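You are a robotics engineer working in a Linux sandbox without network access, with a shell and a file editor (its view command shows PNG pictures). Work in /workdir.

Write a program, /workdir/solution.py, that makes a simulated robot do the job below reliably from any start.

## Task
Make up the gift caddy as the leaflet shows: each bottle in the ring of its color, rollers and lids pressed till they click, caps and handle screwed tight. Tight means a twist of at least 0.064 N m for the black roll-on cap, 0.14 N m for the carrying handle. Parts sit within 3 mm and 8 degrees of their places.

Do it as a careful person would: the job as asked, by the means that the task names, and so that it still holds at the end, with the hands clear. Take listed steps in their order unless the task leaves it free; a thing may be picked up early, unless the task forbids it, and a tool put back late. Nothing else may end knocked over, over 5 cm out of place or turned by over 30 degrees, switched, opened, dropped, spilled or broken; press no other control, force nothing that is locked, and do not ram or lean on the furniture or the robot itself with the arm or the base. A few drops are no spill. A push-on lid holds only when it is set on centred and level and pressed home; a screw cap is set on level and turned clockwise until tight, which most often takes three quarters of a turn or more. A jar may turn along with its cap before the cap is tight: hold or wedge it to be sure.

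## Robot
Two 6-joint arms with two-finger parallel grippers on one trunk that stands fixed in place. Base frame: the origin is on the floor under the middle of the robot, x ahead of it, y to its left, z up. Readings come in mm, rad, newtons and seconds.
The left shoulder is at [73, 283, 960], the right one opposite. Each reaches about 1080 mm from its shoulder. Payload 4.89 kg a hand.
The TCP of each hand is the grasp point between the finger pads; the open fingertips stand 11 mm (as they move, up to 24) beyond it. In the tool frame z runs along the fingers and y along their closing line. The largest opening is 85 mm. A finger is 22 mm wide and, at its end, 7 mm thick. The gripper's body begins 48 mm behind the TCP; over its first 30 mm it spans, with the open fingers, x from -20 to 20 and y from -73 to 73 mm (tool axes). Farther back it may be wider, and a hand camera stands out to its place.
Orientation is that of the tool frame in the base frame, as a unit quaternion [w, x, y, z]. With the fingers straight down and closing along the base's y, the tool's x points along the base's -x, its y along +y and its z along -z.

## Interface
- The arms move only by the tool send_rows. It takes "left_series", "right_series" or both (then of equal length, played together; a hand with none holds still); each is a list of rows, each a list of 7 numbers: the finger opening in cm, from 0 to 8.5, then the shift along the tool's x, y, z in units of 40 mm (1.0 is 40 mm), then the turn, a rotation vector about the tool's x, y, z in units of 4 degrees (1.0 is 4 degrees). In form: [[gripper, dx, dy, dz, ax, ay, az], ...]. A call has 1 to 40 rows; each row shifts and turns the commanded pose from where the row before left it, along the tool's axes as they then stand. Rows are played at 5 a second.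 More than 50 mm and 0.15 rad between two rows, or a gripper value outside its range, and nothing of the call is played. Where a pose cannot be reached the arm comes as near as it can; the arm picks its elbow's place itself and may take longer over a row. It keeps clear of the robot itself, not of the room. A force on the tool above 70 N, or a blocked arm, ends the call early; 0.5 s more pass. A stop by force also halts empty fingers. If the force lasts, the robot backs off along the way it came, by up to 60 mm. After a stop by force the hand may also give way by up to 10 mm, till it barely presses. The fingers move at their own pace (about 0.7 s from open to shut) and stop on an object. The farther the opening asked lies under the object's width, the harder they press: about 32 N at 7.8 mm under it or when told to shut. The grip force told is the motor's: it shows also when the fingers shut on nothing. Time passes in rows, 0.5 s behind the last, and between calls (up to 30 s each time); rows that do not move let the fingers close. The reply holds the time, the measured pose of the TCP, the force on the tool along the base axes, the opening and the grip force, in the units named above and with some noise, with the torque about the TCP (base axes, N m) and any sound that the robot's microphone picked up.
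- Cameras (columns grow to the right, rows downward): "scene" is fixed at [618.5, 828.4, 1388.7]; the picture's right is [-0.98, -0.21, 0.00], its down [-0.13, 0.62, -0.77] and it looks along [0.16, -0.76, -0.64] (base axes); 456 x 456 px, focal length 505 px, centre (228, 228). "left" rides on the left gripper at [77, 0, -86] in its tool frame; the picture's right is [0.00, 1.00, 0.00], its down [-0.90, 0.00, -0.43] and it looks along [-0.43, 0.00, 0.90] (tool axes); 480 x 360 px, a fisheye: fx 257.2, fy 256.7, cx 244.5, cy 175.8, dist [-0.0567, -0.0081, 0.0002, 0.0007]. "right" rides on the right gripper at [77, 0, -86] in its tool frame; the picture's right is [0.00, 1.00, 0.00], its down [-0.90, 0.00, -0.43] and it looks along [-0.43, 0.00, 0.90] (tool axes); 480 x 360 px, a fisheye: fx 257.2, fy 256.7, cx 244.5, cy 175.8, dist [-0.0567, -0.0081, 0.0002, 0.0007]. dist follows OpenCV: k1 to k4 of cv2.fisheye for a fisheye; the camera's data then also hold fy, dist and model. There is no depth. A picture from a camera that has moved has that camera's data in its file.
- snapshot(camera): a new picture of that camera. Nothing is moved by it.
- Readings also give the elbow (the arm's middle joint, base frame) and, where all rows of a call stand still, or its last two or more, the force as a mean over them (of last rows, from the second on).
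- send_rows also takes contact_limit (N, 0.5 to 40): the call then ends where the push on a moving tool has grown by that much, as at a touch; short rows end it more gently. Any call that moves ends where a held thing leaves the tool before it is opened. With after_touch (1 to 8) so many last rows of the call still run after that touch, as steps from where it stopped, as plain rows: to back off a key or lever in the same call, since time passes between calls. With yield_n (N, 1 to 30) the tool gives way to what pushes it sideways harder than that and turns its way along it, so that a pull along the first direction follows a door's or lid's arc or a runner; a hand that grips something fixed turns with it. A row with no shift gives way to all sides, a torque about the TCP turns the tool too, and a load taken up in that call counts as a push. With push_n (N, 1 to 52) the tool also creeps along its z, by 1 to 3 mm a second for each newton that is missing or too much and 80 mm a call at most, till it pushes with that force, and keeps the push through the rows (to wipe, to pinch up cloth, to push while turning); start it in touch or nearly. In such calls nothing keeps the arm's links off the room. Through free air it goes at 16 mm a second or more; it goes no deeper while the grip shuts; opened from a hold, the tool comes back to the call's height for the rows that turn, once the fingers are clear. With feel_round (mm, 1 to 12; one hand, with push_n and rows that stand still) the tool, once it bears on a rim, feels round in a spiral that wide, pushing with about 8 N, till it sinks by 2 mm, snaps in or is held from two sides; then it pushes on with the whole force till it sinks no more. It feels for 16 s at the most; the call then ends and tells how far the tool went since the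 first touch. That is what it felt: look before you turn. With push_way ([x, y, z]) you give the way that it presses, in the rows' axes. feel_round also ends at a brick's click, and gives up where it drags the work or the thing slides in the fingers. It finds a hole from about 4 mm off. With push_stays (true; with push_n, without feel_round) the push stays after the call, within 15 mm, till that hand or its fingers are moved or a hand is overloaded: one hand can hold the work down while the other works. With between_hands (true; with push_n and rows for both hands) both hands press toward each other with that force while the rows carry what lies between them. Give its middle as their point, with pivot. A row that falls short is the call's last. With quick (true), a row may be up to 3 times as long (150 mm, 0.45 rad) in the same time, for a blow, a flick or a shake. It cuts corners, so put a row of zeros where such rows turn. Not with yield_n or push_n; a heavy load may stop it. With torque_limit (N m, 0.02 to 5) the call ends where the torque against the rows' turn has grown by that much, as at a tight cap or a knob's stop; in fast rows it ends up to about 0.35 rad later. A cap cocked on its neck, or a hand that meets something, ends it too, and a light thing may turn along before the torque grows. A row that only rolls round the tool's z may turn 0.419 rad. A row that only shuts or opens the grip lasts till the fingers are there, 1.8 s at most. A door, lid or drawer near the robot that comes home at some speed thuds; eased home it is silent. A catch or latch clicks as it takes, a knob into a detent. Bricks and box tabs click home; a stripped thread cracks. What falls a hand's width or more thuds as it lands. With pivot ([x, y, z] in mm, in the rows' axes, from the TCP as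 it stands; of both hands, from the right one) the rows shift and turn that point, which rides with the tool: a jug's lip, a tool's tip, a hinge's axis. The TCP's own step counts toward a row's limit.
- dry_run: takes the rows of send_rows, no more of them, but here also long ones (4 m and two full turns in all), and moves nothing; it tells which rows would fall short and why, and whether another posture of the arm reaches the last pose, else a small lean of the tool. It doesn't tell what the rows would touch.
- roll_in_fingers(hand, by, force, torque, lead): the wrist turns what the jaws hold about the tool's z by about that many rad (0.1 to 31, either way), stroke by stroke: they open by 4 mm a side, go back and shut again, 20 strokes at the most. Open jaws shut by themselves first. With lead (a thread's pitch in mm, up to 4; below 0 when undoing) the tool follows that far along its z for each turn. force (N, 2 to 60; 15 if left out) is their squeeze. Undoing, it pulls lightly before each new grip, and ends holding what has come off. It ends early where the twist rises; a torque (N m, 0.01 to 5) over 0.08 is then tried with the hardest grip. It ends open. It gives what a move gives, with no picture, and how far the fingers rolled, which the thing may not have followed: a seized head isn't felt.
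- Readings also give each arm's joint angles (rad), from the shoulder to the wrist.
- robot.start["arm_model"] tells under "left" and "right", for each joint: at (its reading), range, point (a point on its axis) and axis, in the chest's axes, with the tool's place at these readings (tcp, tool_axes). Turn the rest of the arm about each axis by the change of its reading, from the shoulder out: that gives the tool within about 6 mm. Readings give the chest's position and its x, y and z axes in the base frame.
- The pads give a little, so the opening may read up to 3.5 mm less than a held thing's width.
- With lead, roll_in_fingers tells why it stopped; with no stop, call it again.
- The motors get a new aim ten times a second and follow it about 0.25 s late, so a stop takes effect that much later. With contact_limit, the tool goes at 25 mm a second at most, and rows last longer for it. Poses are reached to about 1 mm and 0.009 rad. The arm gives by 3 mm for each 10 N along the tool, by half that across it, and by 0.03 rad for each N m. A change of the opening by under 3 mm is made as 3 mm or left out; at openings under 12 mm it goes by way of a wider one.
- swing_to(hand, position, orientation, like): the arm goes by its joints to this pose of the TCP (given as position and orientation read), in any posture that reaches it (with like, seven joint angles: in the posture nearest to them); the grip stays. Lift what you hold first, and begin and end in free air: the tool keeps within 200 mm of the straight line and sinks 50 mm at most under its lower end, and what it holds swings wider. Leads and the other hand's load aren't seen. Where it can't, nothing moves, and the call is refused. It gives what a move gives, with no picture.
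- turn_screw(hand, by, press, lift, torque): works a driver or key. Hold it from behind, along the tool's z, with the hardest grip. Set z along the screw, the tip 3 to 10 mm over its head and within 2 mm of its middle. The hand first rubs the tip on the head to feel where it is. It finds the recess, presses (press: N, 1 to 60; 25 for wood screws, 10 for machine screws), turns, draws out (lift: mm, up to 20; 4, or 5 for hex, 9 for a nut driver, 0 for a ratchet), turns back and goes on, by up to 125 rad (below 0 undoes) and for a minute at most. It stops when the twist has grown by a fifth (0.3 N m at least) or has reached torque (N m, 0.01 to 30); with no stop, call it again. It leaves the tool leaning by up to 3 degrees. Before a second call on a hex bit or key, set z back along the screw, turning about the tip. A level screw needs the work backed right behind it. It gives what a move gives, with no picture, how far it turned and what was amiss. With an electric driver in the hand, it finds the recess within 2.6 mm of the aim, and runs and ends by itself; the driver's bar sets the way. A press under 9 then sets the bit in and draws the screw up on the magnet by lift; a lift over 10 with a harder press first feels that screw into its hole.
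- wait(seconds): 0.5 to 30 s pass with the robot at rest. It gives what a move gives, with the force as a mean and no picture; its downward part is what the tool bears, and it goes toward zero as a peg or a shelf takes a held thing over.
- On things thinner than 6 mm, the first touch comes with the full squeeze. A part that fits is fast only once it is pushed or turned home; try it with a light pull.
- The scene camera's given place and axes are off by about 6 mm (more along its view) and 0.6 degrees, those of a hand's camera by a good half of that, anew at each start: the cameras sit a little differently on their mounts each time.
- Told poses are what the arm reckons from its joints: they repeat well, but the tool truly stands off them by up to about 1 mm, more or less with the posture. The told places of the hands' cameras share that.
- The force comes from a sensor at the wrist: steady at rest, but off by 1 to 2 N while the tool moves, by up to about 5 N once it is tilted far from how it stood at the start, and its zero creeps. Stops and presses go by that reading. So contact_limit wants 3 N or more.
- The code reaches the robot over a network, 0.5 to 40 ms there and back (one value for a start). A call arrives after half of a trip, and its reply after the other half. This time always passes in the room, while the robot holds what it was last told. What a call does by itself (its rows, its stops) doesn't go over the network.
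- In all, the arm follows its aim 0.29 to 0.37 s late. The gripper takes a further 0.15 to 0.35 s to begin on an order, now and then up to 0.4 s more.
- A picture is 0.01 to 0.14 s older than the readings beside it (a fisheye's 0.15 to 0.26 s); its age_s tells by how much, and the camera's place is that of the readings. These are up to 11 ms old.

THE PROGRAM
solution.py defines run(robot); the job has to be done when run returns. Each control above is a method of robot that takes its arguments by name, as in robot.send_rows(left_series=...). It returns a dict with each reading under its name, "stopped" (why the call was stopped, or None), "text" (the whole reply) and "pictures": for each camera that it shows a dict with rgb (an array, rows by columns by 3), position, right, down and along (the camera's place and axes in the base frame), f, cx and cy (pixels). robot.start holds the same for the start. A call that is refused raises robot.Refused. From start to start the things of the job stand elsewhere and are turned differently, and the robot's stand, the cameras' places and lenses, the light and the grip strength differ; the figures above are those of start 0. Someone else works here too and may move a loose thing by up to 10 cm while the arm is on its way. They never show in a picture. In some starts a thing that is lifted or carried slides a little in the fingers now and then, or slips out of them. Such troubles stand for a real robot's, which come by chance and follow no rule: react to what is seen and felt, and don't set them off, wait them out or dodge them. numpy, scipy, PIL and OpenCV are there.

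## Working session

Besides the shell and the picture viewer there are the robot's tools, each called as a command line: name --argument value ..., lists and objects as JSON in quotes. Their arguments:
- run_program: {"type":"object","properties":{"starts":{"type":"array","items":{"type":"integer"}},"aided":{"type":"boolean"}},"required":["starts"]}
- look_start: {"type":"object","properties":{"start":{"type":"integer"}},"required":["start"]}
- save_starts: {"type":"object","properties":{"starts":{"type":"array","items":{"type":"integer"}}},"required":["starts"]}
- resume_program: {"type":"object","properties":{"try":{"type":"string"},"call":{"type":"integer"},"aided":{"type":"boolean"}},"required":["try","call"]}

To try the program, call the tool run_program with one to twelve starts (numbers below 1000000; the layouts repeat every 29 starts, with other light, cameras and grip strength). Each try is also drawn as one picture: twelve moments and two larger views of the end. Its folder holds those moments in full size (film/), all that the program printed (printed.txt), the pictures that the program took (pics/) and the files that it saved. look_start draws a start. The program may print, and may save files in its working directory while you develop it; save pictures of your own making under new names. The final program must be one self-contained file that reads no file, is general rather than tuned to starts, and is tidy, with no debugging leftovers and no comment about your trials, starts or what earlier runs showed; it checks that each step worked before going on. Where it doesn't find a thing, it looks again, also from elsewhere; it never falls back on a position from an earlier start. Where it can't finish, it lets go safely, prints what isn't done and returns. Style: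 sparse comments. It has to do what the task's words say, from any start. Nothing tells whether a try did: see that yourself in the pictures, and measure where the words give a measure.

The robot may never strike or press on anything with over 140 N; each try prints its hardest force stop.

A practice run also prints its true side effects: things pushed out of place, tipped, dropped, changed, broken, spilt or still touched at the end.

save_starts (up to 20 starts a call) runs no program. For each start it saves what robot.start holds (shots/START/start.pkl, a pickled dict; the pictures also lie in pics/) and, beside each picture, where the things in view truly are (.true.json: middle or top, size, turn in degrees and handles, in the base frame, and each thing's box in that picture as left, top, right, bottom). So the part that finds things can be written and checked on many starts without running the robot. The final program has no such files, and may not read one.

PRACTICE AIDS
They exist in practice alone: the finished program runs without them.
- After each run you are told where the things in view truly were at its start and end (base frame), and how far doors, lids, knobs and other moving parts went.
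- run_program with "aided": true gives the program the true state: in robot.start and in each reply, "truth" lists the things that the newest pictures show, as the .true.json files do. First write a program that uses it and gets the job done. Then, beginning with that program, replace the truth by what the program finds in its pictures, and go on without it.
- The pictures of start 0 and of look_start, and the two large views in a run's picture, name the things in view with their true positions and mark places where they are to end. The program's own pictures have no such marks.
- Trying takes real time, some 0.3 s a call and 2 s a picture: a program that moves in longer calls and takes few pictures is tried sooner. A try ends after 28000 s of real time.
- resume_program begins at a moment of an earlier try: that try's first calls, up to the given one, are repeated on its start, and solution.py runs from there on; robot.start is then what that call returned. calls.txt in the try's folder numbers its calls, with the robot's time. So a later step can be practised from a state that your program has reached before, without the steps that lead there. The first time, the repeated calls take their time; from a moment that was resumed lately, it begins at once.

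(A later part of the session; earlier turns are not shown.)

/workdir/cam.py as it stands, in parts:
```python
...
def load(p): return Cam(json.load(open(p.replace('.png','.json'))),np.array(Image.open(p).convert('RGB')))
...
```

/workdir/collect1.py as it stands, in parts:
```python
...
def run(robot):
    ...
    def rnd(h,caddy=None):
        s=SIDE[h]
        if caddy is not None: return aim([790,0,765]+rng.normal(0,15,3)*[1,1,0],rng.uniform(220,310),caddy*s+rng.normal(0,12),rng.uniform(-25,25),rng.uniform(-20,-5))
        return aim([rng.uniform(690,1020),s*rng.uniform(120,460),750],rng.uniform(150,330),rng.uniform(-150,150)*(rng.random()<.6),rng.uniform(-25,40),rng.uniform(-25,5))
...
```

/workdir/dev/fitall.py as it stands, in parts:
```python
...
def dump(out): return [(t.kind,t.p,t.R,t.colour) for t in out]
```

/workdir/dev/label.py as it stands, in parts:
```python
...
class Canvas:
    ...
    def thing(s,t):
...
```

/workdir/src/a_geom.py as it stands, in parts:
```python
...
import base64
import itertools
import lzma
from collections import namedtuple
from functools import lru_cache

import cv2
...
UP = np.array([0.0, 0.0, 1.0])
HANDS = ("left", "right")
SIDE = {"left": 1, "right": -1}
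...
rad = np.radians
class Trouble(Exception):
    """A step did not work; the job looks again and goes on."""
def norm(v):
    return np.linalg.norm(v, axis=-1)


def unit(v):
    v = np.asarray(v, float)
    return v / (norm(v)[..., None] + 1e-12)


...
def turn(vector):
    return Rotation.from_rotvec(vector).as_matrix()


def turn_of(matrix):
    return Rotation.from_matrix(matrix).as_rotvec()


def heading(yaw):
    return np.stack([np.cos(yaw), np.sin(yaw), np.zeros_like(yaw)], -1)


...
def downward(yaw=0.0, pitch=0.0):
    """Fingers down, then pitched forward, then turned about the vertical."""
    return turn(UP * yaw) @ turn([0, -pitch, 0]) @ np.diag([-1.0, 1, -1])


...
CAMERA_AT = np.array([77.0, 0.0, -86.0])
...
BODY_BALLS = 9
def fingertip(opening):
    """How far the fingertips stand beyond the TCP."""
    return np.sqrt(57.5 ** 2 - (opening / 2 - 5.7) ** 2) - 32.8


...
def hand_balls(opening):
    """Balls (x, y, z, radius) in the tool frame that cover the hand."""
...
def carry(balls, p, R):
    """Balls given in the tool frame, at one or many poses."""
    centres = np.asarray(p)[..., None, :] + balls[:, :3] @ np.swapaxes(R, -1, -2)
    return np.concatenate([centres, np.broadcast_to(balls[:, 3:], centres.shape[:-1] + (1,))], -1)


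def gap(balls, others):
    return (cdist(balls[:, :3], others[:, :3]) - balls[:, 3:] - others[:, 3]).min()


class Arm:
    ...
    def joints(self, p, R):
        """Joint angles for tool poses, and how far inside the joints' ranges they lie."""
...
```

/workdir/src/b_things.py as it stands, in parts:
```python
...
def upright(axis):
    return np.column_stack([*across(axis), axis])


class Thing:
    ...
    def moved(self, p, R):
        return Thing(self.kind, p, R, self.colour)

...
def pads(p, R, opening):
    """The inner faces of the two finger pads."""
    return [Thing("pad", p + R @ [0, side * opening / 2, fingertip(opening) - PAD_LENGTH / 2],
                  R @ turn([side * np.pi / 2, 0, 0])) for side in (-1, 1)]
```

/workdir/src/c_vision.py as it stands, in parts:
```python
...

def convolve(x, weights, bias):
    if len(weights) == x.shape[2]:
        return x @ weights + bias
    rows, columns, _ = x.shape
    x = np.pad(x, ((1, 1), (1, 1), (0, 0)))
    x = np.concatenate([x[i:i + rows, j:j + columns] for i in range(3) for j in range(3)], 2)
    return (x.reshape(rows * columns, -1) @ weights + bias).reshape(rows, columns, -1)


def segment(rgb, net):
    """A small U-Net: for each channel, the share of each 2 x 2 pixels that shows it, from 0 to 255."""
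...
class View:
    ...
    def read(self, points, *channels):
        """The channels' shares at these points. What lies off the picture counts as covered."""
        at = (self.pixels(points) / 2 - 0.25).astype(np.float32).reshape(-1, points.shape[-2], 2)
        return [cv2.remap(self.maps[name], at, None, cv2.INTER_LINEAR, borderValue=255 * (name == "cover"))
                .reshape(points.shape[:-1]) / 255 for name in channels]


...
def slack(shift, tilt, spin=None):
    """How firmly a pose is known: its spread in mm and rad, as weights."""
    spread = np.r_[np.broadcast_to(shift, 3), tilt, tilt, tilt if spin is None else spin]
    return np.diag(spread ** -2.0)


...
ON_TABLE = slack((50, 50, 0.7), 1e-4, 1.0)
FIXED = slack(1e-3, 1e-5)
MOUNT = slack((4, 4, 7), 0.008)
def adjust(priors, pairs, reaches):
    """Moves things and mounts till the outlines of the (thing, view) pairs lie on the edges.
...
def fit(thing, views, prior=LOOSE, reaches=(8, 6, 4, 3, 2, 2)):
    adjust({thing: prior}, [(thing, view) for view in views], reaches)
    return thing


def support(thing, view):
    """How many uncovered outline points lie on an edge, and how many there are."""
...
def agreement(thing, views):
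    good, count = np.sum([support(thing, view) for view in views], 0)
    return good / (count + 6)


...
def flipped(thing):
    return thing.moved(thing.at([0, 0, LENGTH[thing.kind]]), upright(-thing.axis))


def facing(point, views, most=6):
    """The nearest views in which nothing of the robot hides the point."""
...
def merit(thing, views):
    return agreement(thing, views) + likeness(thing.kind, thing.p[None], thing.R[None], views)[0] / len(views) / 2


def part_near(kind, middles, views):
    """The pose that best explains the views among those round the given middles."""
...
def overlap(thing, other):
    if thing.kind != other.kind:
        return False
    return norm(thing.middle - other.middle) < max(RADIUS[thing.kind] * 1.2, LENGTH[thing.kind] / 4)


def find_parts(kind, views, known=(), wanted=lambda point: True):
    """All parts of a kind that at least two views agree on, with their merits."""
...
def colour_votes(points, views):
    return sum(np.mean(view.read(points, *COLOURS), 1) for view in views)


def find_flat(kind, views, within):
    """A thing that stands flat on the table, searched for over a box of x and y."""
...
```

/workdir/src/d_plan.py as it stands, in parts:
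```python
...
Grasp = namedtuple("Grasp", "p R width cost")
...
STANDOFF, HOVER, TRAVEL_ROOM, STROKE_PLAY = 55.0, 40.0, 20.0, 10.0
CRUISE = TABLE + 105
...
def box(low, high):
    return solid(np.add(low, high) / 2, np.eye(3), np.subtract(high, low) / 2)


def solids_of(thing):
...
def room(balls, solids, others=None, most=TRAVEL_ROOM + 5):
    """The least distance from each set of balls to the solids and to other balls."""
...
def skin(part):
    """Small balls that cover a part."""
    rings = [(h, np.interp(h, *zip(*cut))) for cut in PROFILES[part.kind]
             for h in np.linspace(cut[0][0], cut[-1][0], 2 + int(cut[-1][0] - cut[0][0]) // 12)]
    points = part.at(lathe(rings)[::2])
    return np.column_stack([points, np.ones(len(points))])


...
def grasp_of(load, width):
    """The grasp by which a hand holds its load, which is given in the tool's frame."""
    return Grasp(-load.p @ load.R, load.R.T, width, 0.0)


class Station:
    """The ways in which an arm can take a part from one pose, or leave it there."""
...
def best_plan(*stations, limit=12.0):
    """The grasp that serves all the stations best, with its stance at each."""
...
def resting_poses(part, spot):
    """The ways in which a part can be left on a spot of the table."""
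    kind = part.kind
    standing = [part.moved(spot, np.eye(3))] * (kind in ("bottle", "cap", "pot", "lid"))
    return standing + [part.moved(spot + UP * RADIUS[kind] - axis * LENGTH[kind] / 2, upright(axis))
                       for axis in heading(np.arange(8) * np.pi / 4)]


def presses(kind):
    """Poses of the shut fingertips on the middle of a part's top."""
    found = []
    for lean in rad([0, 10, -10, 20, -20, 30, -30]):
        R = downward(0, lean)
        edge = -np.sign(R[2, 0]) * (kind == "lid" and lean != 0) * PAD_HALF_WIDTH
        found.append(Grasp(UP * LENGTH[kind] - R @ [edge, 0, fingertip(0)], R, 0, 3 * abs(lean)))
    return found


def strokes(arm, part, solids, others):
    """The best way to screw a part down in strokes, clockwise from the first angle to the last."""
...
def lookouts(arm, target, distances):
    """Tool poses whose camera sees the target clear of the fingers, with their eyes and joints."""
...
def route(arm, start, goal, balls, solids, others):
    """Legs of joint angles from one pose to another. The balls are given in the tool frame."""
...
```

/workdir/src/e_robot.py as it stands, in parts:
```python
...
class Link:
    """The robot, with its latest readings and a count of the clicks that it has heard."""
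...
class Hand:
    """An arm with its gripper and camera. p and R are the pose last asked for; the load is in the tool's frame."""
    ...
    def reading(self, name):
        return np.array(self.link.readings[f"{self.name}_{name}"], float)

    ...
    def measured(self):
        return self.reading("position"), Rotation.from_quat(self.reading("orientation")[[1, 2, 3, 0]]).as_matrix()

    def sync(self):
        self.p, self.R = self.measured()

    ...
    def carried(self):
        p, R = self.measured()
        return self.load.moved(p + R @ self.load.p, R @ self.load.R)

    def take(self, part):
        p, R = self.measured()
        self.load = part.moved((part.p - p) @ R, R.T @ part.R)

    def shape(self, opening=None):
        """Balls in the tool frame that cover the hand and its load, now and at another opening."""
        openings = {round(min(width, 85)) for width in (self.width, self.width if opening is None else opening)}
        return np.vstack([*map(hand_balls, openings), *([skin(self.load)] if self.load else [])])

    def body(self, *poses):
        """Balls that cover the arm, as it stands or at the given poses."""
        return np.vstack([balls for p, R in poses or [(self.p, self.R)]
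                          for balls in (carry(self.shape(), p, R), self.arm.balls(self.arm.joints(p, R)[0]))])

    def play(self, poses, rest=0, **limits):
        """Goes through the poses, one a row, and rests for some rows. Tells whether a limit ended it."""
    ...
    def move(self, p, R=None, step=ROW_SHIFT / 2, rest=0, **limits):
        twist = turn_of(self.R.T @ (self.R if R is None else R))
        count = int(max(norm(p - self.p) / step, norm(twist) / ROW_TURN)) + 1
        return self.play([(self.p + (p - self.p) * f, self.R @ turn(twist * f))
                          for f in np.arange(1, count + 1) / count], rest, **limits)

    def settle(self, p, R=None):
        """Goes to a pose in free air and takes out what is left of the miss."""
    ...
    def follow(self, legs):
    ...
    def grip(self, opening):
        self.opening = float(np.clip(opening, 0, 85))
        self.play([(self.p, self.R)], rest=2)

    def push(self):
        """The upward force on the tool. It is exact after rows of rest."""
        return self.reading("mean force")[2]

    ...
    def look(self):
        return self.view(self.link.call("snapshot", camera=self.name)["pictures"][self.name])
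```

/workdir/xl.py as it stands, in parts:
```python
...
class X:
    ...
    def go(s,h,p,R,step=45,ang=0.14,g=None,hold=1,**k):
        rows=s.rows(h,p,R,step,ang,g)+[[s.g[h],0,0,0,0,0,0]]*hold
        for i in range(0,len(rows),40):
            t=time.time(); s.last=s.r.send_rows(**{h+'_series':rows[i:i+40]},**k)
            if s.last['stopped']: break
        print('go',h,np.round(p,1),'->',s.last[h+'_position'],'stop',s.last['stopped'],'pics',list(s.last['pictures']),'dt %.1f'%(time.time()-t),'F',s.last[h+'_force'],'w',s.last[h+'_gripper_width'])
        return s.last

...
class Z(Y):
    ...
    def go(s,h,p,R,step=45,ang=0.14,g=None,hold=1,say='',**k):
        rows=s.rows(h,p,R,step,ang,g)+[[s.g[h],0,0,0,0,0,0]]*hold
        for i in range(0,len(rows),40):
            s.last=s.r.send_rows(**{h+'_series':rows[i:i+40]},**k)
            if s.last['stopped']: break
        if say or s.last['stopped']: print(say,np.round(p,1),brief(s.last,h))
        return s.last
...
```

```bash
cd /workdir; cat > src/f_scene.py <<'E'
# ---------------------------------------------------------------- what is known of the table

Site = namedtuple("Site", "kind at colour")
# Heights of a part's foot over the table: where it meets its seat, where it is let go, and where it ends.
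Seat = namedtuple("Seat", "mouth release home host")
SEATS = {
    "bottle": Seat(24.8, 9.8, 9, None), "roller": Seat(83, 78.5, 76, "bottle"), "cap": Seat(97, 76.6, 71.5, "bottle"),
    "pot": Seat(24.8, 9.8, 9, None), "lid": Seat(44, 37.5, 35.5, "pot"),
    "dipper": Seat(24.8, 9.8, 9, None), "handle": Seat(24.8, 18.2, 11.5, None),
}
SITES = ([Site(kind, at, colour) for kind in PARTS[:3] for at, colour in zip(RINGS, COLOURS)]
         + [Site(kind, at, None) for kind in ("pot", "lid") for at in WELLS]
         + [Site("dipper", DIPPER_HOLE, None), Site("handle", INSERT, None)])
COUNT = {kind: sum(site.kind == kind for site in SITES) for kind in PARTS}

CELL = 10
GRID = np.stack(np.meshgrid(np.arange(450.0, 1250, CELL), np.arange(-850.0, 850, CELL), TABLE, indexing="ij"), -1)[:, :, 0]
REACH = (600, 1050), (-600, 600)


def top_view(views, *channels):
    """For each cell of the table's plane, the share of the views that show one of the channels there."""
    total = weight = 0
    for view in views:
        cover, *shares = view.read(GRID, "cover", *channels)
        near = (cover < 0.5) / norm(GRID - view.eye) ** 4
        total, weight = total + near * sum(shares), weight + near
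    return total / (weight + 1e-13)


def witnessed(part, views):
    return sum(good > 0.5 * count > 3 for good, count in (support(part, view) for view in views))


def rested(part, views):
    """The part, set level if it plainly stands or lies flat on the table or on a board."""
    if LENGTH[part.kind] > 50 and part.axis[2] < -0.7:
        part = fit(flipped(part), views)
    tilt, doubt = np.arcsin(np.clip(part.axis[2], -1, 1)), rad({"roller": 20, "pot": 4, "lid": 4}.get(part.kind, 7))
    if abs(tilt) > np.pi / 2 - doubt:
        axis, height = UP * np.sign(tilt), LENGTH[part.kind] / 2
    elif abs(tilt) < doubt and part.kind not in ("dipper", "handle"):
        axis, height = unit(part.axis * [1, 1, 0]), RADIUS[part.kind]
    else:
        return part
    for level in (TABLE, TABLE + BOARD_SIZE[2]):
        if abs(part.middle[2] - height - level) < 3:
            middle = np.r_[part.middle[:2], level + height]
            part = part.moved(middle - axis * LENGTH[part.kind] / 2, upright(axis))
            return fit(part, views, slack((5, 5, 1e-3), 1e-4, 1), (3, 2, 2))
    return part


class Scene:
    def __init__(self, wall):
        self.caddy, self.boards, self.leaflet, self.bare = None, [], None, None
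        self.loose, self.seated = {}, {}
        # Till the table has been seen, the hands stay high, near, and no farther right than they began.
        self.bounds = np.hstack([box((560, -1500, 0), (1500, 1500, TABLE + 155)),
                                 box((950, -1500, 0), (1500, 1500, 1100)), box((-500, -1500, 0), (1500, wall, 2500))])

    def seat(self, site, height=None):
        """The part as it sits on a site, or as it would with its foot at some height."""
        local = self.seated.get(site, np.r_[site.at, SEATS[site.kind].home])
        hidden = {"roller": SEATS["roller"].mouth, "cap": 0, "lid": 0}.get(site.kind, CADDY_SIZE[2])
        foot = self.caddy.at(local if height is None else [*local[:2], height])
        return Thing(site.kind, foot, np.eye(3), site.colour, self.caddy.p[2] + hidden)

    def solids(self, *without):
        things = [self.caddy, self.leaflet, *self.boards, *self.loose]
        things += [self.seat(site) for site in self.seated if site not in without]
        return np.hstack([self.bounds] + [solids_of(thing) for thing in things if thing and thing not in without])

    def find_caddy(self, views):
        caddy = find_flat("caddy", views, REACH)
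        if agreement(caddy, facing(caddy.p, views) or views) < 0.12:
            raise Trouble("the caddy was not seen")
        self.caddy = caddy

    def track_caddy(self, views):
        """Follows the caddy's small moves, and tells whether it is still about there."""
        caddy = fit(self.caddy.moved(self.caddy.p, self.caddy.R), views, slack((5, 5, 0.1), 1e-4, 0.05), (14, 9, 6, 4, 3, 2))
        if agreement(caddy, views) > 0.4:
            self.caddy = caddy
        return self.caddy is caddy

    def survey(self, views):
        """Finds the table, the wall along its right edge, the leaflet, the boards and the parts."""
        top = top_view(views, "table", "board")
        table = cv2.morphologyEx((top > 0.6).astype(np.uint8), cv2.MORPH_OPEN, np.ones((3, 3))) > 0
        front, right = GRID[table.sum(1) > 15, 0, 0].min() - CELL, GRID[0, table.sum(0) > 8, 1].min()
        self.bare = (top > 0.5) | (top_view(views, "caddy", "stand") > 0.3)
        self.bounds = np.hstack([box((front, -1500, 0), (1500, 1500, TABLE)),
                                 box((-500, -1500, 0), (1500, right + 5, 2500)),
                                 box((-500, -1500, 0), (front + 30, right + 35, 2500))])
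        self.leaflet = find_leaflet(GRID[top_view(views, "leaflet") > 0.6], views)
        self.boards = find_boards(GRID[top_view(views, "board") > 0.5], views)
        self.refresh(views)

    def refresh(self, views, centre=None, radius=130):
        """Brings the loose parts up to date, everywhere or round a point."""
        def near(point):
            return centre is None or norm((point - centre)[:2]) < radius

        for part in list(self.loose):
            seen = facing(part.middle, views)
            if near(part.middle) and len(seen) > 1:
                again = fit(part.moved(part.p, part.R), seen, slack(1, 0.05), (5, 3, 2))
                good, count = np.sum([support(again, view) for view in seen], 0)
                if good < 0.35 * count - 3:
                    del self.loose[part]
        for kind in PARTS:
            known = [part for part in [*self.loose, *map(self.seat, self.seated)] if part.kind == kind]
            for part in find_parts(kind, views, known, near):
                self.enter(part, facing(part.middle, views, 8))

    def enter(self, part, views):
        """Enters a loose part, unless better ones leave no room for it."""
        part = rested(part, views)
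        if part.kind == "bottle":
            part.colour = COLOURS[colour_votes(part.at(SHAPES["bottle"][1].inner), views).argmax()]
        self.loose[part] = merit(part, views)
        kept = {}
        for other in sorted(self.loose, key=self.loose.get, reverse=True):
            rivals = [thing for thing in [*kept, *map(self.seat, self.seated)] if clash(other, thing)]
            if not rivals and (self.loose[other] > 0.9 or sum(thing.kind == other.kind for thing in [*kept, *self.seated])
                               < COUNT[other.kind]):
                kept[other] = self.loose[other]
        self.loose = kept
        return part

    def examine(self, part, views):
        """The part's pose from close views, or None if it is gone."""
        self.loose.pop(part, None)
        tries = [fit(part.moved(part.p, part.R), views), fit(flipped(part), views),
                 part_near(part.kind, [part.middle], views)]
        best = max(tries, key=lambda thing: merit(thing, views) + 0.03 * (thing is tries[0]))
        if witnessed(best, views) < 2 or norm(best.middle - part.middle) > 25:
            return None
        best = self.enter(best, views)
        return best if best in self.loose else None

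    def spots(self, part, centre):
        """A few free, level places for a part, well apart from each other."""
        solids, size, options = self.solids(part), LENGTH[part.kind] / 2 + 40, []
        cells = GRID.reshape(-1, 3)
        bare = self.bare.ravel() | (cdist(cells[:, :2], [part.middle[:2]])[:, 0] < LENGTH[part.kind] / 2)
        inland = cv2.distanceTransform(bare.reshape(self.bare.shape).astype(np.uint8), cv2.DIST_L2, 5).ravel() * CELL
        on_board = np.max([(BOARD_SIZE - abs(board.local(cells)))[:, :2].min(1) for board in self.boards] or [0 * inland], 0)
        for level, space in ((TABLE, inland - 5), (TABLE + BOARD_SIZE[2], np.minimum(inland, 1.6 * on_board))):
            places = np.column_stack([cells[:, :2], np.tile([level + 6, 0], (len(cells), 1))])[:, None]
            above = solids[solids["p"][:, 2] + solids["extent"][:, 2] > level + 3]
            space = np.minimum(space, room(places, above, most=size))
            options += [(space[i] - 0.06 * norm(cells[i, :2] - centre), np.r_[cells[i, :2], level])
                        for i in np.flatnonzero(space > size - 22)]
        chosen = []
        for _, spot in sorted(options, key=lambda option: -option[0]):
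            if len(chosen) < 4 and all(norm(spot - other) > 70 for other in chosen):
                chosen.append(spot)
        return chosen


def clash(thing, other):
    if thing.kind == other.kind:
        return overlap(thing, other)
    return any(room(np.r_[a.middle, 0][None], solids_of(b)) <= 0 for a, b in ((thing, other), (other, thing)))


def find_leaflet(cells, views):
    if len(cells) < 40:
        return None
    foot = cells[cells[:, 0] < np.percentile(cells[:, 0], 2) + 60]
    tries = [fit(Thing("leaflet", [foot[:, 0].min() + 10, foot[:, 1].mean() + aside, TABLE], np.eye(3)), views,
                 slack((50, 50, 0.01), 1e-4, 0.3), (30, 25, 20, 14, 10, 6, 4)) for aside in (-60, 0, 60)]
    return max(tries, key=lambda thing: agreement(thing, views))


def find_boards(cells, views):
    boards = []
    while len(boards) < len(STANDS) and len(cells) > 150:
        crowd = cdist(cells, cells) < BOARD_SIZE[0] * 1.3
        group = cells[crowd[crowd.sum(1).argmax()]]
        centre, _, degrees = cv2.minAreaRect(group[:, :2].astype(np.float32))
        near = facing(np.r_[centre, TABLE], views, 10) or views
        tries = [fit(Thing(kind, [*centre, TABLE], turn(UP * rad(degrees + 90 * quarter))), near,
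                     slack((50, 50, 0.01), 1e-4, 1), (14, 10, 6, 4, 3, 2)) for kind in STANDS for quarter in range(4)]
        boards.append(max(tries, key=lambda thing: merit(thing, near)))
        cells = cells[(abs(boards[-1].local(cells)) - BOARD_SIZE)[:, :2].max(1) > 25]
    return boards
E
cat > src/g_job.py <<'E'
# ---------------------------------------------------------------- moving and looking

SLIM = 20.0


def sights(elevation, *azimuths):
    """Directions from which to look at something."""
    return heading(np.array(azimuths, float)) * np.cos(rad(elevation)) + UP * np.sin(rad(elevation))


def azimuth(vector):
    return np.arctan2(vector[1], vector[0])


class Cell:
    """The two hands over the table."""

    def __init__(self, robot):
        self.link, net = Link(robot), unpack(WEIGHTS)
        self.hands = [Hand(self.link, name, net) for name in HANDS]
        right = self.hands[1].body()
        self.scene = Scene((right[:, 1] - right[:, 3]).min() - TRAVEL_ROOM - 5)

    def other(self, hand):
        return self.hands[hand is self.hands[0]]

    def travel(self, hand, p, R, opening=None, then=(), shove=True):
        """Takes a hand to a pose. The other makes room for the way there, and for the poses that follow."""
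        other = self.other(hand)
        for last in (False, True) if shove and not other.busy else (True,):
            if last or gap(hand.body((p, R), *then), other.body()) > TRAVEL_ROOM - 5:
                legs = route(hand.arm, (hand.p, hand.R), (p, R), hand.shape(opening), self.scene.solids(), other.body())
                if legs is not None:
                    hand.opening = hand.opening if opening is None else opening
                    return hand.follow(legs)
            if not last:
                self.park(other)
        raise Trouble(f"the {hand.name} hand has no free way")

    def park(self, hand):
        self.travel(hand, np.array([480, SIDE[hand.name] * 330, 1060.0]), downward(), shove=False)

    def vantage(self, hand, target, wanted, distances, earlier=(), others=None, floor=CRUISE - 15):
        """A free pose for looking at a target from about one of the wanted directions, but not as before."""
        p, R, eye, q = lookouts(hand.arm, target, distances)
        sight, now = unit(eye - target), hand.arm.joints(hand.p, hand.R)[0]
        cost = 4 * (1 - (sight @ wanted.T).max(1)) + norm(eye - target) / 70 + 0.2 * abs(q - now).max(1)
        for view in earlier:
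            cost += 8 * np.maximum(sight @ unit(view.eye - target) - 0.7, 0)
        solids, best = self.scene.solids(), None
        for batch in np.array_split(np.argsort(cost), len(cost) // 30 + 1):
            if not len(batch) or best and best[0] < cost[batch[0]]:
                break
            balls = carry(hand_balls(SLIM), p[batch], R[batch])
            clear = np.minimum(room(balls, solids, others), room(hand.arm.balls(q[batch]), solids, others))
            line = target + sight[batch, None] * np.arange(32, min(distances) - 10, 8)[:, None]
            hidden = room(np.concatenate([line, np.zeros_like(line[..., :1])], -1), solids, others) < 3
            free = (clear > TRAVEL_ROOM) & ((balls[..., 2] - balls[..., 3]).min(1) > floor)
            costs = np.where(free, cost[batch] + 2 * hidden, np.inf)
            if costs.min() < (best[0] if best else np.inf):
                best = costs.min(), batch[costs.argmin()]
        if not best:
            raise Trouble(f"the {hand.name} hand has no place to look from")
        return p[best[1]], R[best[1]]

    def look_at(self, hand, target, wanted, distances, earlier=(), others=None, floor=CRUISE - 15):
        other = self.other(hand)
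        if others is None and (other.busy or other.load):
            others = other.body()
        self.travel(hand, *self.vantage(hand, target, wanted, distances, earlier, others, floor), SLIM, shove=others is None)
        return hand.look()

    def sweep(self, turned=0.0):
        """Looks over the whole table, each hand over its own half."""
        for hand in self.hands:
            side = SIDE[hand.name]
            for x, y, bearing in ((700, 420, -150), (830, 440, -100), (950, 350, 180), (930, 150, 150),
                                  (820, 240, 100), (700, 180, 160)):
                try:
                    yield self.look_at(hand, np.array([x, side * y, TABLE + 15]),
                                       sights(62, side * rad(bearing) + turned), (230, 270, 320))
                except Trouble:
                    continue

    def circle(self, hand, count, distances=(220, 260, 310), elevation=58):
        """Views of the caddy from several sides."""
        views = []
        for _ in range(count):
            views.append(self.look_at(hand, self.scene.caddy.at([0, 0, 35]), sights(elevation, *np.arange(12) * np.pi / 6),
                                      distances, views))
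        return views

    def survey(self, turned=0.0):
        """Finds everything on the table, and how the cameras truly sit."""
        scene, pictures = self.scene, self.link.robot.start["pictures"]
        views = list(self.sweep(turned))
        scene.find_caddy(views)
        close = [view for hand in self.hands[::-1] for view in self.circle(hand, 3)]
        scene.find_caddy(close)
        priors = {scene.caddy: ON_TABLE, **{hand.mount: MOUNT for hand in self.hands}}
        pairs = [(scene.caddy, view) for view in close + facing(scene.caddy.p, views)]
        for hand in self.hands:
            first = Hand(Link(self.link.robot), hand.name, hand.net)
            view = hand.view(pictures[hand.name])
            for pad in pads(first.p, first.R, first.width):
                priors[pad] = FIXED
                pairs.append((pad, view))
        adjust(priors, pairs, (12, 9, 7, 5, 3, 2, 2))
        if agreement(scene.caddy, close) < 0.6:
            raise Trouble("the cameras do not agree on the caddy")
        scene.survey(views + close)

    def regain_caddy(self):
        hand = min(self.hands, key=lambda hand: bool(hand.load))
        views = self.circle(hand, 3, (280, 330, 380))
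        self.scene.find_caddy(views)
        self.scene.refresh(views)

    def withdraw(self, hand):
        """Gets a hand out from among the things, up or back, whichever has more room."""
        hand.sync()
        if hand.load and not hand.holds():
            hand.load = None
        if hand.p[2] > CRUISE + 90:
            return
        solids, balls = self.scene.solids(), hand.shape()
        ends = [hand.p + way * HOVER * far for far in (1, 0.5) for way in (UP, -hand.R[:, 2], unit(UP - hand.R[:, 2]))]
        ends = [end for end in ends if hand.arm.joints(end, hand.R)[1] > -0.03]
        if ends:
            hand.move(max(ends, key=lambda end: room(carry(balls, end, hand.R), solids, self.other(hand).body())),
                      step=5, rest=1, contact_limit=25)
            hand.sync()


# ---------------------------------------------------------------- the job

Thread = namedtuple("Thread", "pitch notice tight step least most")
THREADS = {"cap": Thread(3.0, 0.09, 0.16, 0.1, 3.5, 20), "handle": Thread(1.25, 0.12, 0.23, 0.04, 12, 50)}
PRESSED = ("roller", "lid")
PROBES = np.vstack([[0, 0, 0], heading(np.arange(6) * np.pi / 3), 1.8 * heading((np.arange(6) + 0.5) * np.pi / 3)])
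TRIES = 8


def title(site):
    return " ".join(filter(None, (site.colour, site.kind)))


def held_slack(R, shift=4.0, tilt=0.2):
    """How firmly the pose of a part between the pads is known."""
    axes = block_diag(R, R)
    return axes @ np.diag(np.array([shift, 0.05, shift, 0.005, tilt, 0.005]) ** -2.0) @ axes.T


class Job(Cell):
    def __init__(self, robot):
        super().__init__(robot)
        self.done, self.clicked, self.turned = set(), set(), {}

    def suits(self, part, site):
        return part.kind == site.kind and (part.kind != "bottle" or part.colour == site.colour)

    def seat_station(self, hand, site, solids, choice=None):
        seat = SEATS[site.kind]
        return Station(hand.arm, self.scene.seat(site, seat.release), solids, choice, rise=seat.mouth - seat.release + 25)

    def direct(self, part, site, solids, limit):
        """The best hand and plan for taking a part straight to its site."""
        best = None
        for hand in self.hands:
            here = Station(hand.arm, part, solids)
            if here.least.min() < limit and (plan := best_plan(here, self.seat_station(hand, site, solids), limit=limit)):
                best, limit = (plan, hand, part), plan.cost
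        return best

    def layovers(self, hand, part, site):
        """Poses in which to put a part down, with the cost of taking it on to its site from there."""
        solids, found = self.scene.solids(part), []
        centre = np.array([740, SIDE[hand.name] * 230])
        for spot in self.scene.spots(part, centre):
            for pose in resting_poses(part, spot):
                if room(skin(pose) + [0, 0, 5, 0], solids) > 2.5:
                    onward = site and self.direct(pose, site, solids, 7)
                    found.append(((onward[0].cost if onward else 9) + 0.7 * (pose.axis[2] < 0.5), pose))
        return sorted(found, key=lambda option: option[0])

    def indirect(self, part, site):
        """The best hand and plan for taking a part to a place from which it can go on."""
        solids, best, limit = self.scene.solids(part), None, 24.0
        for hand in sorted(self.hands, key=lambda hand: -SIDE[hand.name] * part.p[1]):
            here = Station(hand.arm, part, solids)
            if best or not (alone := best_plan(here)):
                continue
            for onward, pose in self.layovers(hand, part, site):
                if onward + alone.cost + 0.5 < limit and (
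                        plan := best_plan(here, Station(hand.arm, pose, solids), limit=limit - onward)):
                    best, limit = (plan, hand, part), plan.cost + onward
        return best

    def choose(self, parts, site):
        """The plan, hand and part with which to go on. A part in the way is moved first."""
        best, limit = None, 5.6
        for part in parts if site else ():
            if option := self.direct(part, site, self.scene.solids(part), limit):
                best, limit = option, option[0].cost
        for part in parts:
            best = best or self.indirect(part, site)
        for part in parts if site else ():
            for other in sorted(self.scene.loose, key=lambda other: norm(other.middle - part.middle))[1:4]:
                solids = self.scene.solids(part, other)
                if not best and any(best_plan(Station(hand.arm, part, solids)) for hand in self.hands):
                    best = self.indirect(other, None)
        if not best:
            raise Trouble(f"no grasp reaches the {parts[0].kind}")
        return best

    def find(self, site):
        """The loose parts that suit a site. If none is known, it looks for them."""
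        views, looks = [], itertools.chain(self.sweep(), self.sweep(np.pi / 2), self.sweep(np.pi))
        while not (parts := [part for part in self.scene.loose if self.suits(part, site)]):
            more = list(itertools.islice(looks, 6))
            if not more:
                raise Trouble(f"no {title(site)} was found")
            views += more
            self.scene.track_caddy(facing(self.scene.caddy.p, views) or views)
            self.scene.refresh(views)
        return parts

    def fetch(self, site):
        """Looks closely at a part for the site and picks it up."""
        scene = self.scene
        _, hand, part = self.choose(self.find(site), site)
        onward, bearing, views = site if self.suits(part, site) else None, azimuth(part.axis), []
        for _ in range(2):
            wanted = sights(50, *bearing + (np.arange(12) * np.pi / 6 if abs(part.axis[2]) > 0.9 else
                                            np.array([0.6, -0.6, np.pi + 0.6, np.pi - 0.6])))
            views.append(self.look_at(hand, part.middle, wanted, (165, 190, 230), views))
        scene.boards = [fit(board, views, slack((1, 1, 1e-3), 1e-5, 0.01), (6, 4, 3))
                        if norm(board.p - part.p) < 220 else board for board in scene.boards]
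        for _ in range(3):
            kind, middle = part.kind, part.middle
            part = scene.examine(part, views)
            scene.refresh(views, middle)
            if not part:
                raise Trouble(f"the {kind} is not where it was")
            if onward and not self.suits(part, site):
                raise Trouble("the bottle has another colour")
            (_, grasp, (stance, *_)), hand, part = self.choose([part], onward)
            self.travel(hand, stance.p - stance.R[:, 2] * STANDOFF, stance.R, stance.opening,
                        [(stance.p, stance.R), (stance.p + UP * HOVER, stance.R)])
            views.append(hand.look())
            seen = rested(fit(part.moved(part.p, part.R), views), views)
            good, count = support(seen, views[-1])
            if good < 0.3 * count - 3:
                del scene.loose[part]
                raise Trouble(f"the {kind} is not where it was")
            swing = np.cross(part.axis, seen.axis)
            if norm(seen.middle - part.middle) + norm(swing) * 12 < 3.5:
                del scene.loose[part]
                scene.loose[seen] = 1.0
                p = seen.middle + turn(swing) @ (stance.p - part.middle)
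                return self.pick(hand, seen, p, turn(swing) @ stance.R, grasp.width)
        raise Trouble(f"the pose of the {part.kind} stays unclear")

    def pick(self, hand, part, p, R, width):
        opening = hand.opening
        hand.settle(p - R[:, 2] * 32, R)
        if hand.move(p, R, step=4, rest=1, contact_limit=5):
            if norm(hand.p - p) > 3:
                raise Trouble(f"the fingers met something on the way to the {part.kind}")
            hand.move(hand.p + UP * 0.8)
        hand.grip(width - SQUEEZE)
        if not hand.holds():
            hand.grip(opening)
            raise Trouble(f"the fingers missed the {part.kind}")
        hand.take(part)
        del self.scene.loose[part]
        if abs(hand.load.axis[1]) < 0.3:
            hand.load = hand.load.moved(hand.load.p * [1, 0, 1], upright(unit(hand.load.axis * [1, 0, 1])))
        if hand.move(hand.p + UP * HOVER, step=5, rest=2, contact_limit=15):
            raise Trouble(f"the {part.kind} is caught")
        hand.sync()
        self.read_load(hand, hand.look())
        return hand

    def read_load(self, hand, view):
        """Measures how the load sits between the fingers; it may have slid or turned."""
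        part, R = hand.carried(), hand.measured()[1]
        prior = held_slack(R) if abs(hand.load.axis[1]) < 0.1 else slack(3, 0.2)
        tries = [part.moved(part.p, part.R)]
        if agreement(fit(tries[0], [view], prior, (10, 7, 5, 3, 2)), [view]) < 0.7:
            for angle, slide in itertools.product((0, -0.4, 0.4), (0, -9, 9)):
                swing = turn(R[:, 1] * angle)
                tries.append(fit(part.moved(hand.p + swing @ (part.at(UP * slide) - hand.p), swing @ part.R),
                                 [view], prior, (16, 10, 7, 5, 3, 2)))
        if LENGTH[part.kind] < 40:
            tries.append(fit(flipped(part), [view], prior, (10, 7, 5, 3, 2)))
        best = max(tries, key=lambda thing: merit(thing, [view]) + 0.12 * (thing is tries[0]))
        if agreement(best, [view]) > 0.5:
            hand.take(best)

    def aim(self, hand, foot, axis, R):
        """The tool pose nearest to R that gives the load a foot and an axis."""
        R = Rotation.align_vectors(axis, R @ hand.load.axis)[0].as_matrix() @ R
        return foot - R @ hand.load.p, R

    def let_go(self, hand, opening):
        hand.load = None
        hand.grip(opening)
        hand.move(hand.p - hand.R[:, 2] * STANDOFF, step=10, rest=2)
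        hand.sync()

    def put_down(self, hand, site):
        """Leaves the load on a free spot, if possible so that it can be taken to the site from there."""
        part, solids, best = hand.carried(), self.scene.solids(), None
        choice = [grasp_of(hand.load, hand.width)]
        for onward, pose in self.layovers(hand, part, site):
            if best and onward + 0.5 > best[0]:
                break
            pose = pose.moved(pose.p + UP, pose.R)
            stance = Station(hand.arm, pose, solids, choice).stance(0)
            if stance and (not best or onward + stance.cost < best[0]):
                best = onward + stance.cost, pose, stance
        if not best:
            raise Trouble(f"there is no place for the {part.kind}")
        _, pose, stance = best
        p, R = stance.p, stance.R
        self.travel(hand, p + UP * HOVER, R, then=[(p, R), (p - R[:, 2] * STANDOFF, R)])
        hand.move(p + UP * 12, R, step=4, contact_limit=6) or hand.move(p - UP * 1.5, R, step=1.5, contact_limit=3)
        self.scene.loose[hand.carried()] = 1.0
        self.let_go(hand, stance.opening)

    def gauge(self, hand, site, views):
        """Measures the load against its seat in the views of both hands. Returns the seat's x and y."""
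        scene = self.scene
        if not scene.track_caddy(views):
            raise Trouble("the caddy is not where it was")
        self.read_load(hand, views[0])
        part, host = hand.carried(), site._replace(kind=SEATS[site.kind].host)
        views[1].mount = views[1].mount.moved(views[1].mount.p, views[1].mount.R)
        priors = {part: held_slack(hand.R), scene.caddy: slack((2, 2, 0.1), 1e-4, 0.02), views[1].mount: slack(0.4, 0.001)}
        if host.kind:
            below = scene.seat(host)
            priors[below] = slack((0.3, 0.3, 0.05), 1e-3)
        adjust(priors, [(thing, view) for thing in priors if thing.kind != "mount" for view in views], (5, 4, 3, 2, 2))
        if agreement(part, views) > 0.5:
            hand.take(part)
        if host.kind and agreement(below, views) > 0.5:
            offset = scene.caddy.local(below.p)[:2] - site.at
            scene.seated[host][:2] = site.at + offset / max(1, norm(offset) / 0.7)
        return scene.seat(host if host.kind else site).p * [1, 1, 0]

    def insert(self, hand, site, stance):
        """Sets the load into its seat while the other hand watches, and lets go."""
        scene, seat, watcher = self.scene, SEATS[site.kind], self.other(hand)

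        def over(height):
            return self.aim(hand, target + UP * (scene.caddy.p[2] + height), UP, stance.R)

        target = scene.seat(site).p * [1, 1, 0]
        way = [over(seat.mouth + 25), over(seat.release), (stance.p - stance.R[:, 2] * STANDOFF, stance.R)]
        bearing = azimuth(stance.p + stance.R @ CAMERA_AT - target)
        look = (scene.seat(site, seat.mouth).p, sights(30, *bearing + rad([70, -70, 115, -115])), (160, 190, 230))
        self.travel(hand, *way[0], then=way[1:])
        self.look_at(watcher, *look, others=hand.body(*way), floor=TABLE + 45)
        for height in (seat.mouth + 5, seat.mouth + 2):
            target = self.gauge(hand, site, [hand.look(), watcher.look()])
            p, R = over(height)
            if norm(p - hand.p) > 45 or hand.arm.joints(p, R)[1] < 0:
                raise Trouble(f"the {site.kind} has shifted in the fingers")
            hand.settle(p + UP * (hand.p - p)[2], R) if norm((p - hand.p)[:2]) > 3 else None
            hand.settle(p, R)
        free = hand.push()
        for probe in PROBES * (0.7 if site.kind in ("handle", "roller") else 1):
            hand.move(p + probe, R)
            if not hand.move(p + probe - UP * 4.5, R, step=1.5, rest=3, contact_limit=22) and hand.push() < free + 2.5:
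                break
            hand.move(p + probe, R, rest=1)
        else:
            raise Trouble(f"the {site.kind} does not find its seat")
        clicks, bottom = self.link.clicks, over(seat.release)[0] + probe
        if hand.move(bottom, R, step=2, rest=2, contact_limit=7) and hand.measured()[0][2] > bottom[2] + 3:
            raise Trouble(f"the {site.kind} sticks on its way in")
        scene.seated[site] = np.r_[scene.caddy.local(target)[:2], min(seat.release - 0.5, seat.home + 6)]
        self.turned[site] = 0.0
        self.let_go(hand, stance.opening)
        if self.link.clicks > clicks:
            self.clicked.add(site)
        self.confirm(site, [hand.look(), watcher.look()], seat.release - 1)

    def confirm(self, site, views, height):
        """Makes sure that a part sits on its site, with its foot at about the given height."""
        scene, views = self.scene, list(views)
        for last in (False, True):
            scene.track_caddy(views)
            due = scene.seat(site, height)
            seen = fit(scene.seat(site, height), views, slack(1, 0.03), (8, 6, 4, 3, 2))
            off = seen.middle - due.middle
            if agreement(seen, views) > 0.45 and norm(off[:2]) < 2.5 and abs(off[2]) < 3 and seen.axis[2] > 0.99:
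                return
            for hand in self.hands * (not last):
                views.append(self.look_at(hand, due.middle, sights(40, *np.arange(12) * np.pi / 6), (170, 200, 240), views))
        del scene.seated[site]
        self.done.discard(site)
        self.clicked.discard(site)
        scene.refresh(views, due.middle, 200)
        raise Trouble(f"the {title(site)} does not sit in its place")

    def bring(self, site):
        hand = next((hand for hand in self.hands if hand.load), None) or self.fetch(site)
        if not self.suits(hand.load, site):
            return self.put_down(hand, None)
        stance = self.seat_station(hand, site, self.scene.solids(), [grasp_of(hand.load, hand.width)]).stance(0)
        if stance:
            self.insert(hand, site, stance)
        else:
            self.put_down(hand, site)

    def press(self, site):
        """Presses a part home with the shut fingertips, step by step, till it clicks."""
        part, solids = self.scene.seat(site, SEATS[site.kind].home), self.scene.solids(site)
        plans = [(plan.cost + 0.002 * norm(hand.p - part.p), plan.stances[0], hand) for hand in self.hands
                 if (plan := best_plan(Station(hand.arm, part, solids, presses(site.kind))))]
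        if not plans:
            raise Trouble(f"no hand can press the {site.kind}")
        _, (_, p, R, _), hand = min(plans, key=lambda option: option[0])
        self.travel(hand, p + UP * 30, R, 0, [(p, R)])
        hand.settle(p + UP * 16, R)
        free, clicks, force = hand.push(), self.link.clicks, 0
        if hand.move(p + UP * 4.5, R, step=2.5, rest=3, contact_limit=5) or hand.push() > free + 3:
            self.withdraw(hand)
            self.confirm(site, [hand.look()], SEATS[site.kind].home)
            raise Trouble(f"the {site.kind} stands too high")
        while force < (20 if site in self.clicked else 48):
            hand.move(hand.p - UP * (3 if force < 35 else 1.5), rest=3)
            force = hand.push() - free
            if self.link.clicks > clicks:
                self.clicked.add(site)
            if hand.measured()[0][2] < p[2] - 4:
                break
        low = hand.measured()[0][2] - p[2]
        hand.move(p + UP * 30, R, step=10, rest=2)
        hand.sync()
        if abs(low) > 3 or site not in self.clicked:
            self.confirm(site, [hand.look()], SEATS[site.kind].home)
            raise Trouble(f"the {site.kind} has not clicked")
        self.scene.seated[site][2] = SEATS[site.kind].home
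        self.done.add(site)

    def screw_plan(self, site):
        """The hand and strokes for screwing, and for a cap the stance in which the other hand holds the bottle."""
        scene, options = self.scene, []
        part, solids = scene.seat(site), scene.solids(site)
        for hand in self.hands:
            holds = [None]
            if site.kind == "cap":
                bottle, holder = site._replace(kind="bottle"), self.other(hand)
                column = carry(hand_balls(36)[-BODY_BALLS:-2], part.middle, downward())
                station = Station(holder.arm, scene.seat(bottle), scene.solids(bottle), HOLDS, column, rise=0)
                holds = filter(None, map(station.stance, range(len(HOLDS))))
            for hold in holds:
                others = hold and holder.body((hold.p, hold.R))
                if plan := strokes(hand.arm, part, solids, others):
                    options.append((plan.cost + (hold.cost if hold else 0), hand, plan, hold))
        if not options:
            raise Trouble(f"no hand can turn the {site.kind}")
        return min(options, key=lambda option: option[0])[1:]

    def approach(self, hand, p, R, opening, way):
        """Brings the open fingers round something in the caddy, allowing for what their own camera sees."""
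        local = self.scene.caddy.local(p)
        self.travel(hand, p - way, R, opening, [(p, R)])
        if not self.scene.track_caddy([hand.look()]):
            raise Trouble("the caddy is not where it was")
        p = self.scene.caddy.at(local)
        hand.settle(p - way * 0.8, R)
        if hand.move(p, R, step=4, rest=2, contact_limit=5):
            raise Trouble("the fingers met something in the caddy")

    def screw(self, site):
        """Screws a part down stroke by stroke, till the twist shows that it is tight."""
        scene, thread = self.scene, THREADS[site.kind]
        hand, plan, hold = self.screw_plan(site)
        holder, width = self.other(hand), plan.grasp.width

        def pose(angle, sink=0.0):
            spin = turn(UP * angle)
            return scene.seat(site).p + spin @ plan.grasp.p - UP * sink, spin @ plan.grasp.R

        def stroke():
            hand.grip(width - SQUEEZE)
            if not hand.holds():
                raise Trouble(f"the fingers missed the {site.kind}")
            zero, angles = hand.reading("torque")[2], np.arange(plan.first, plan.last - 0.01, -np.pi / 24)
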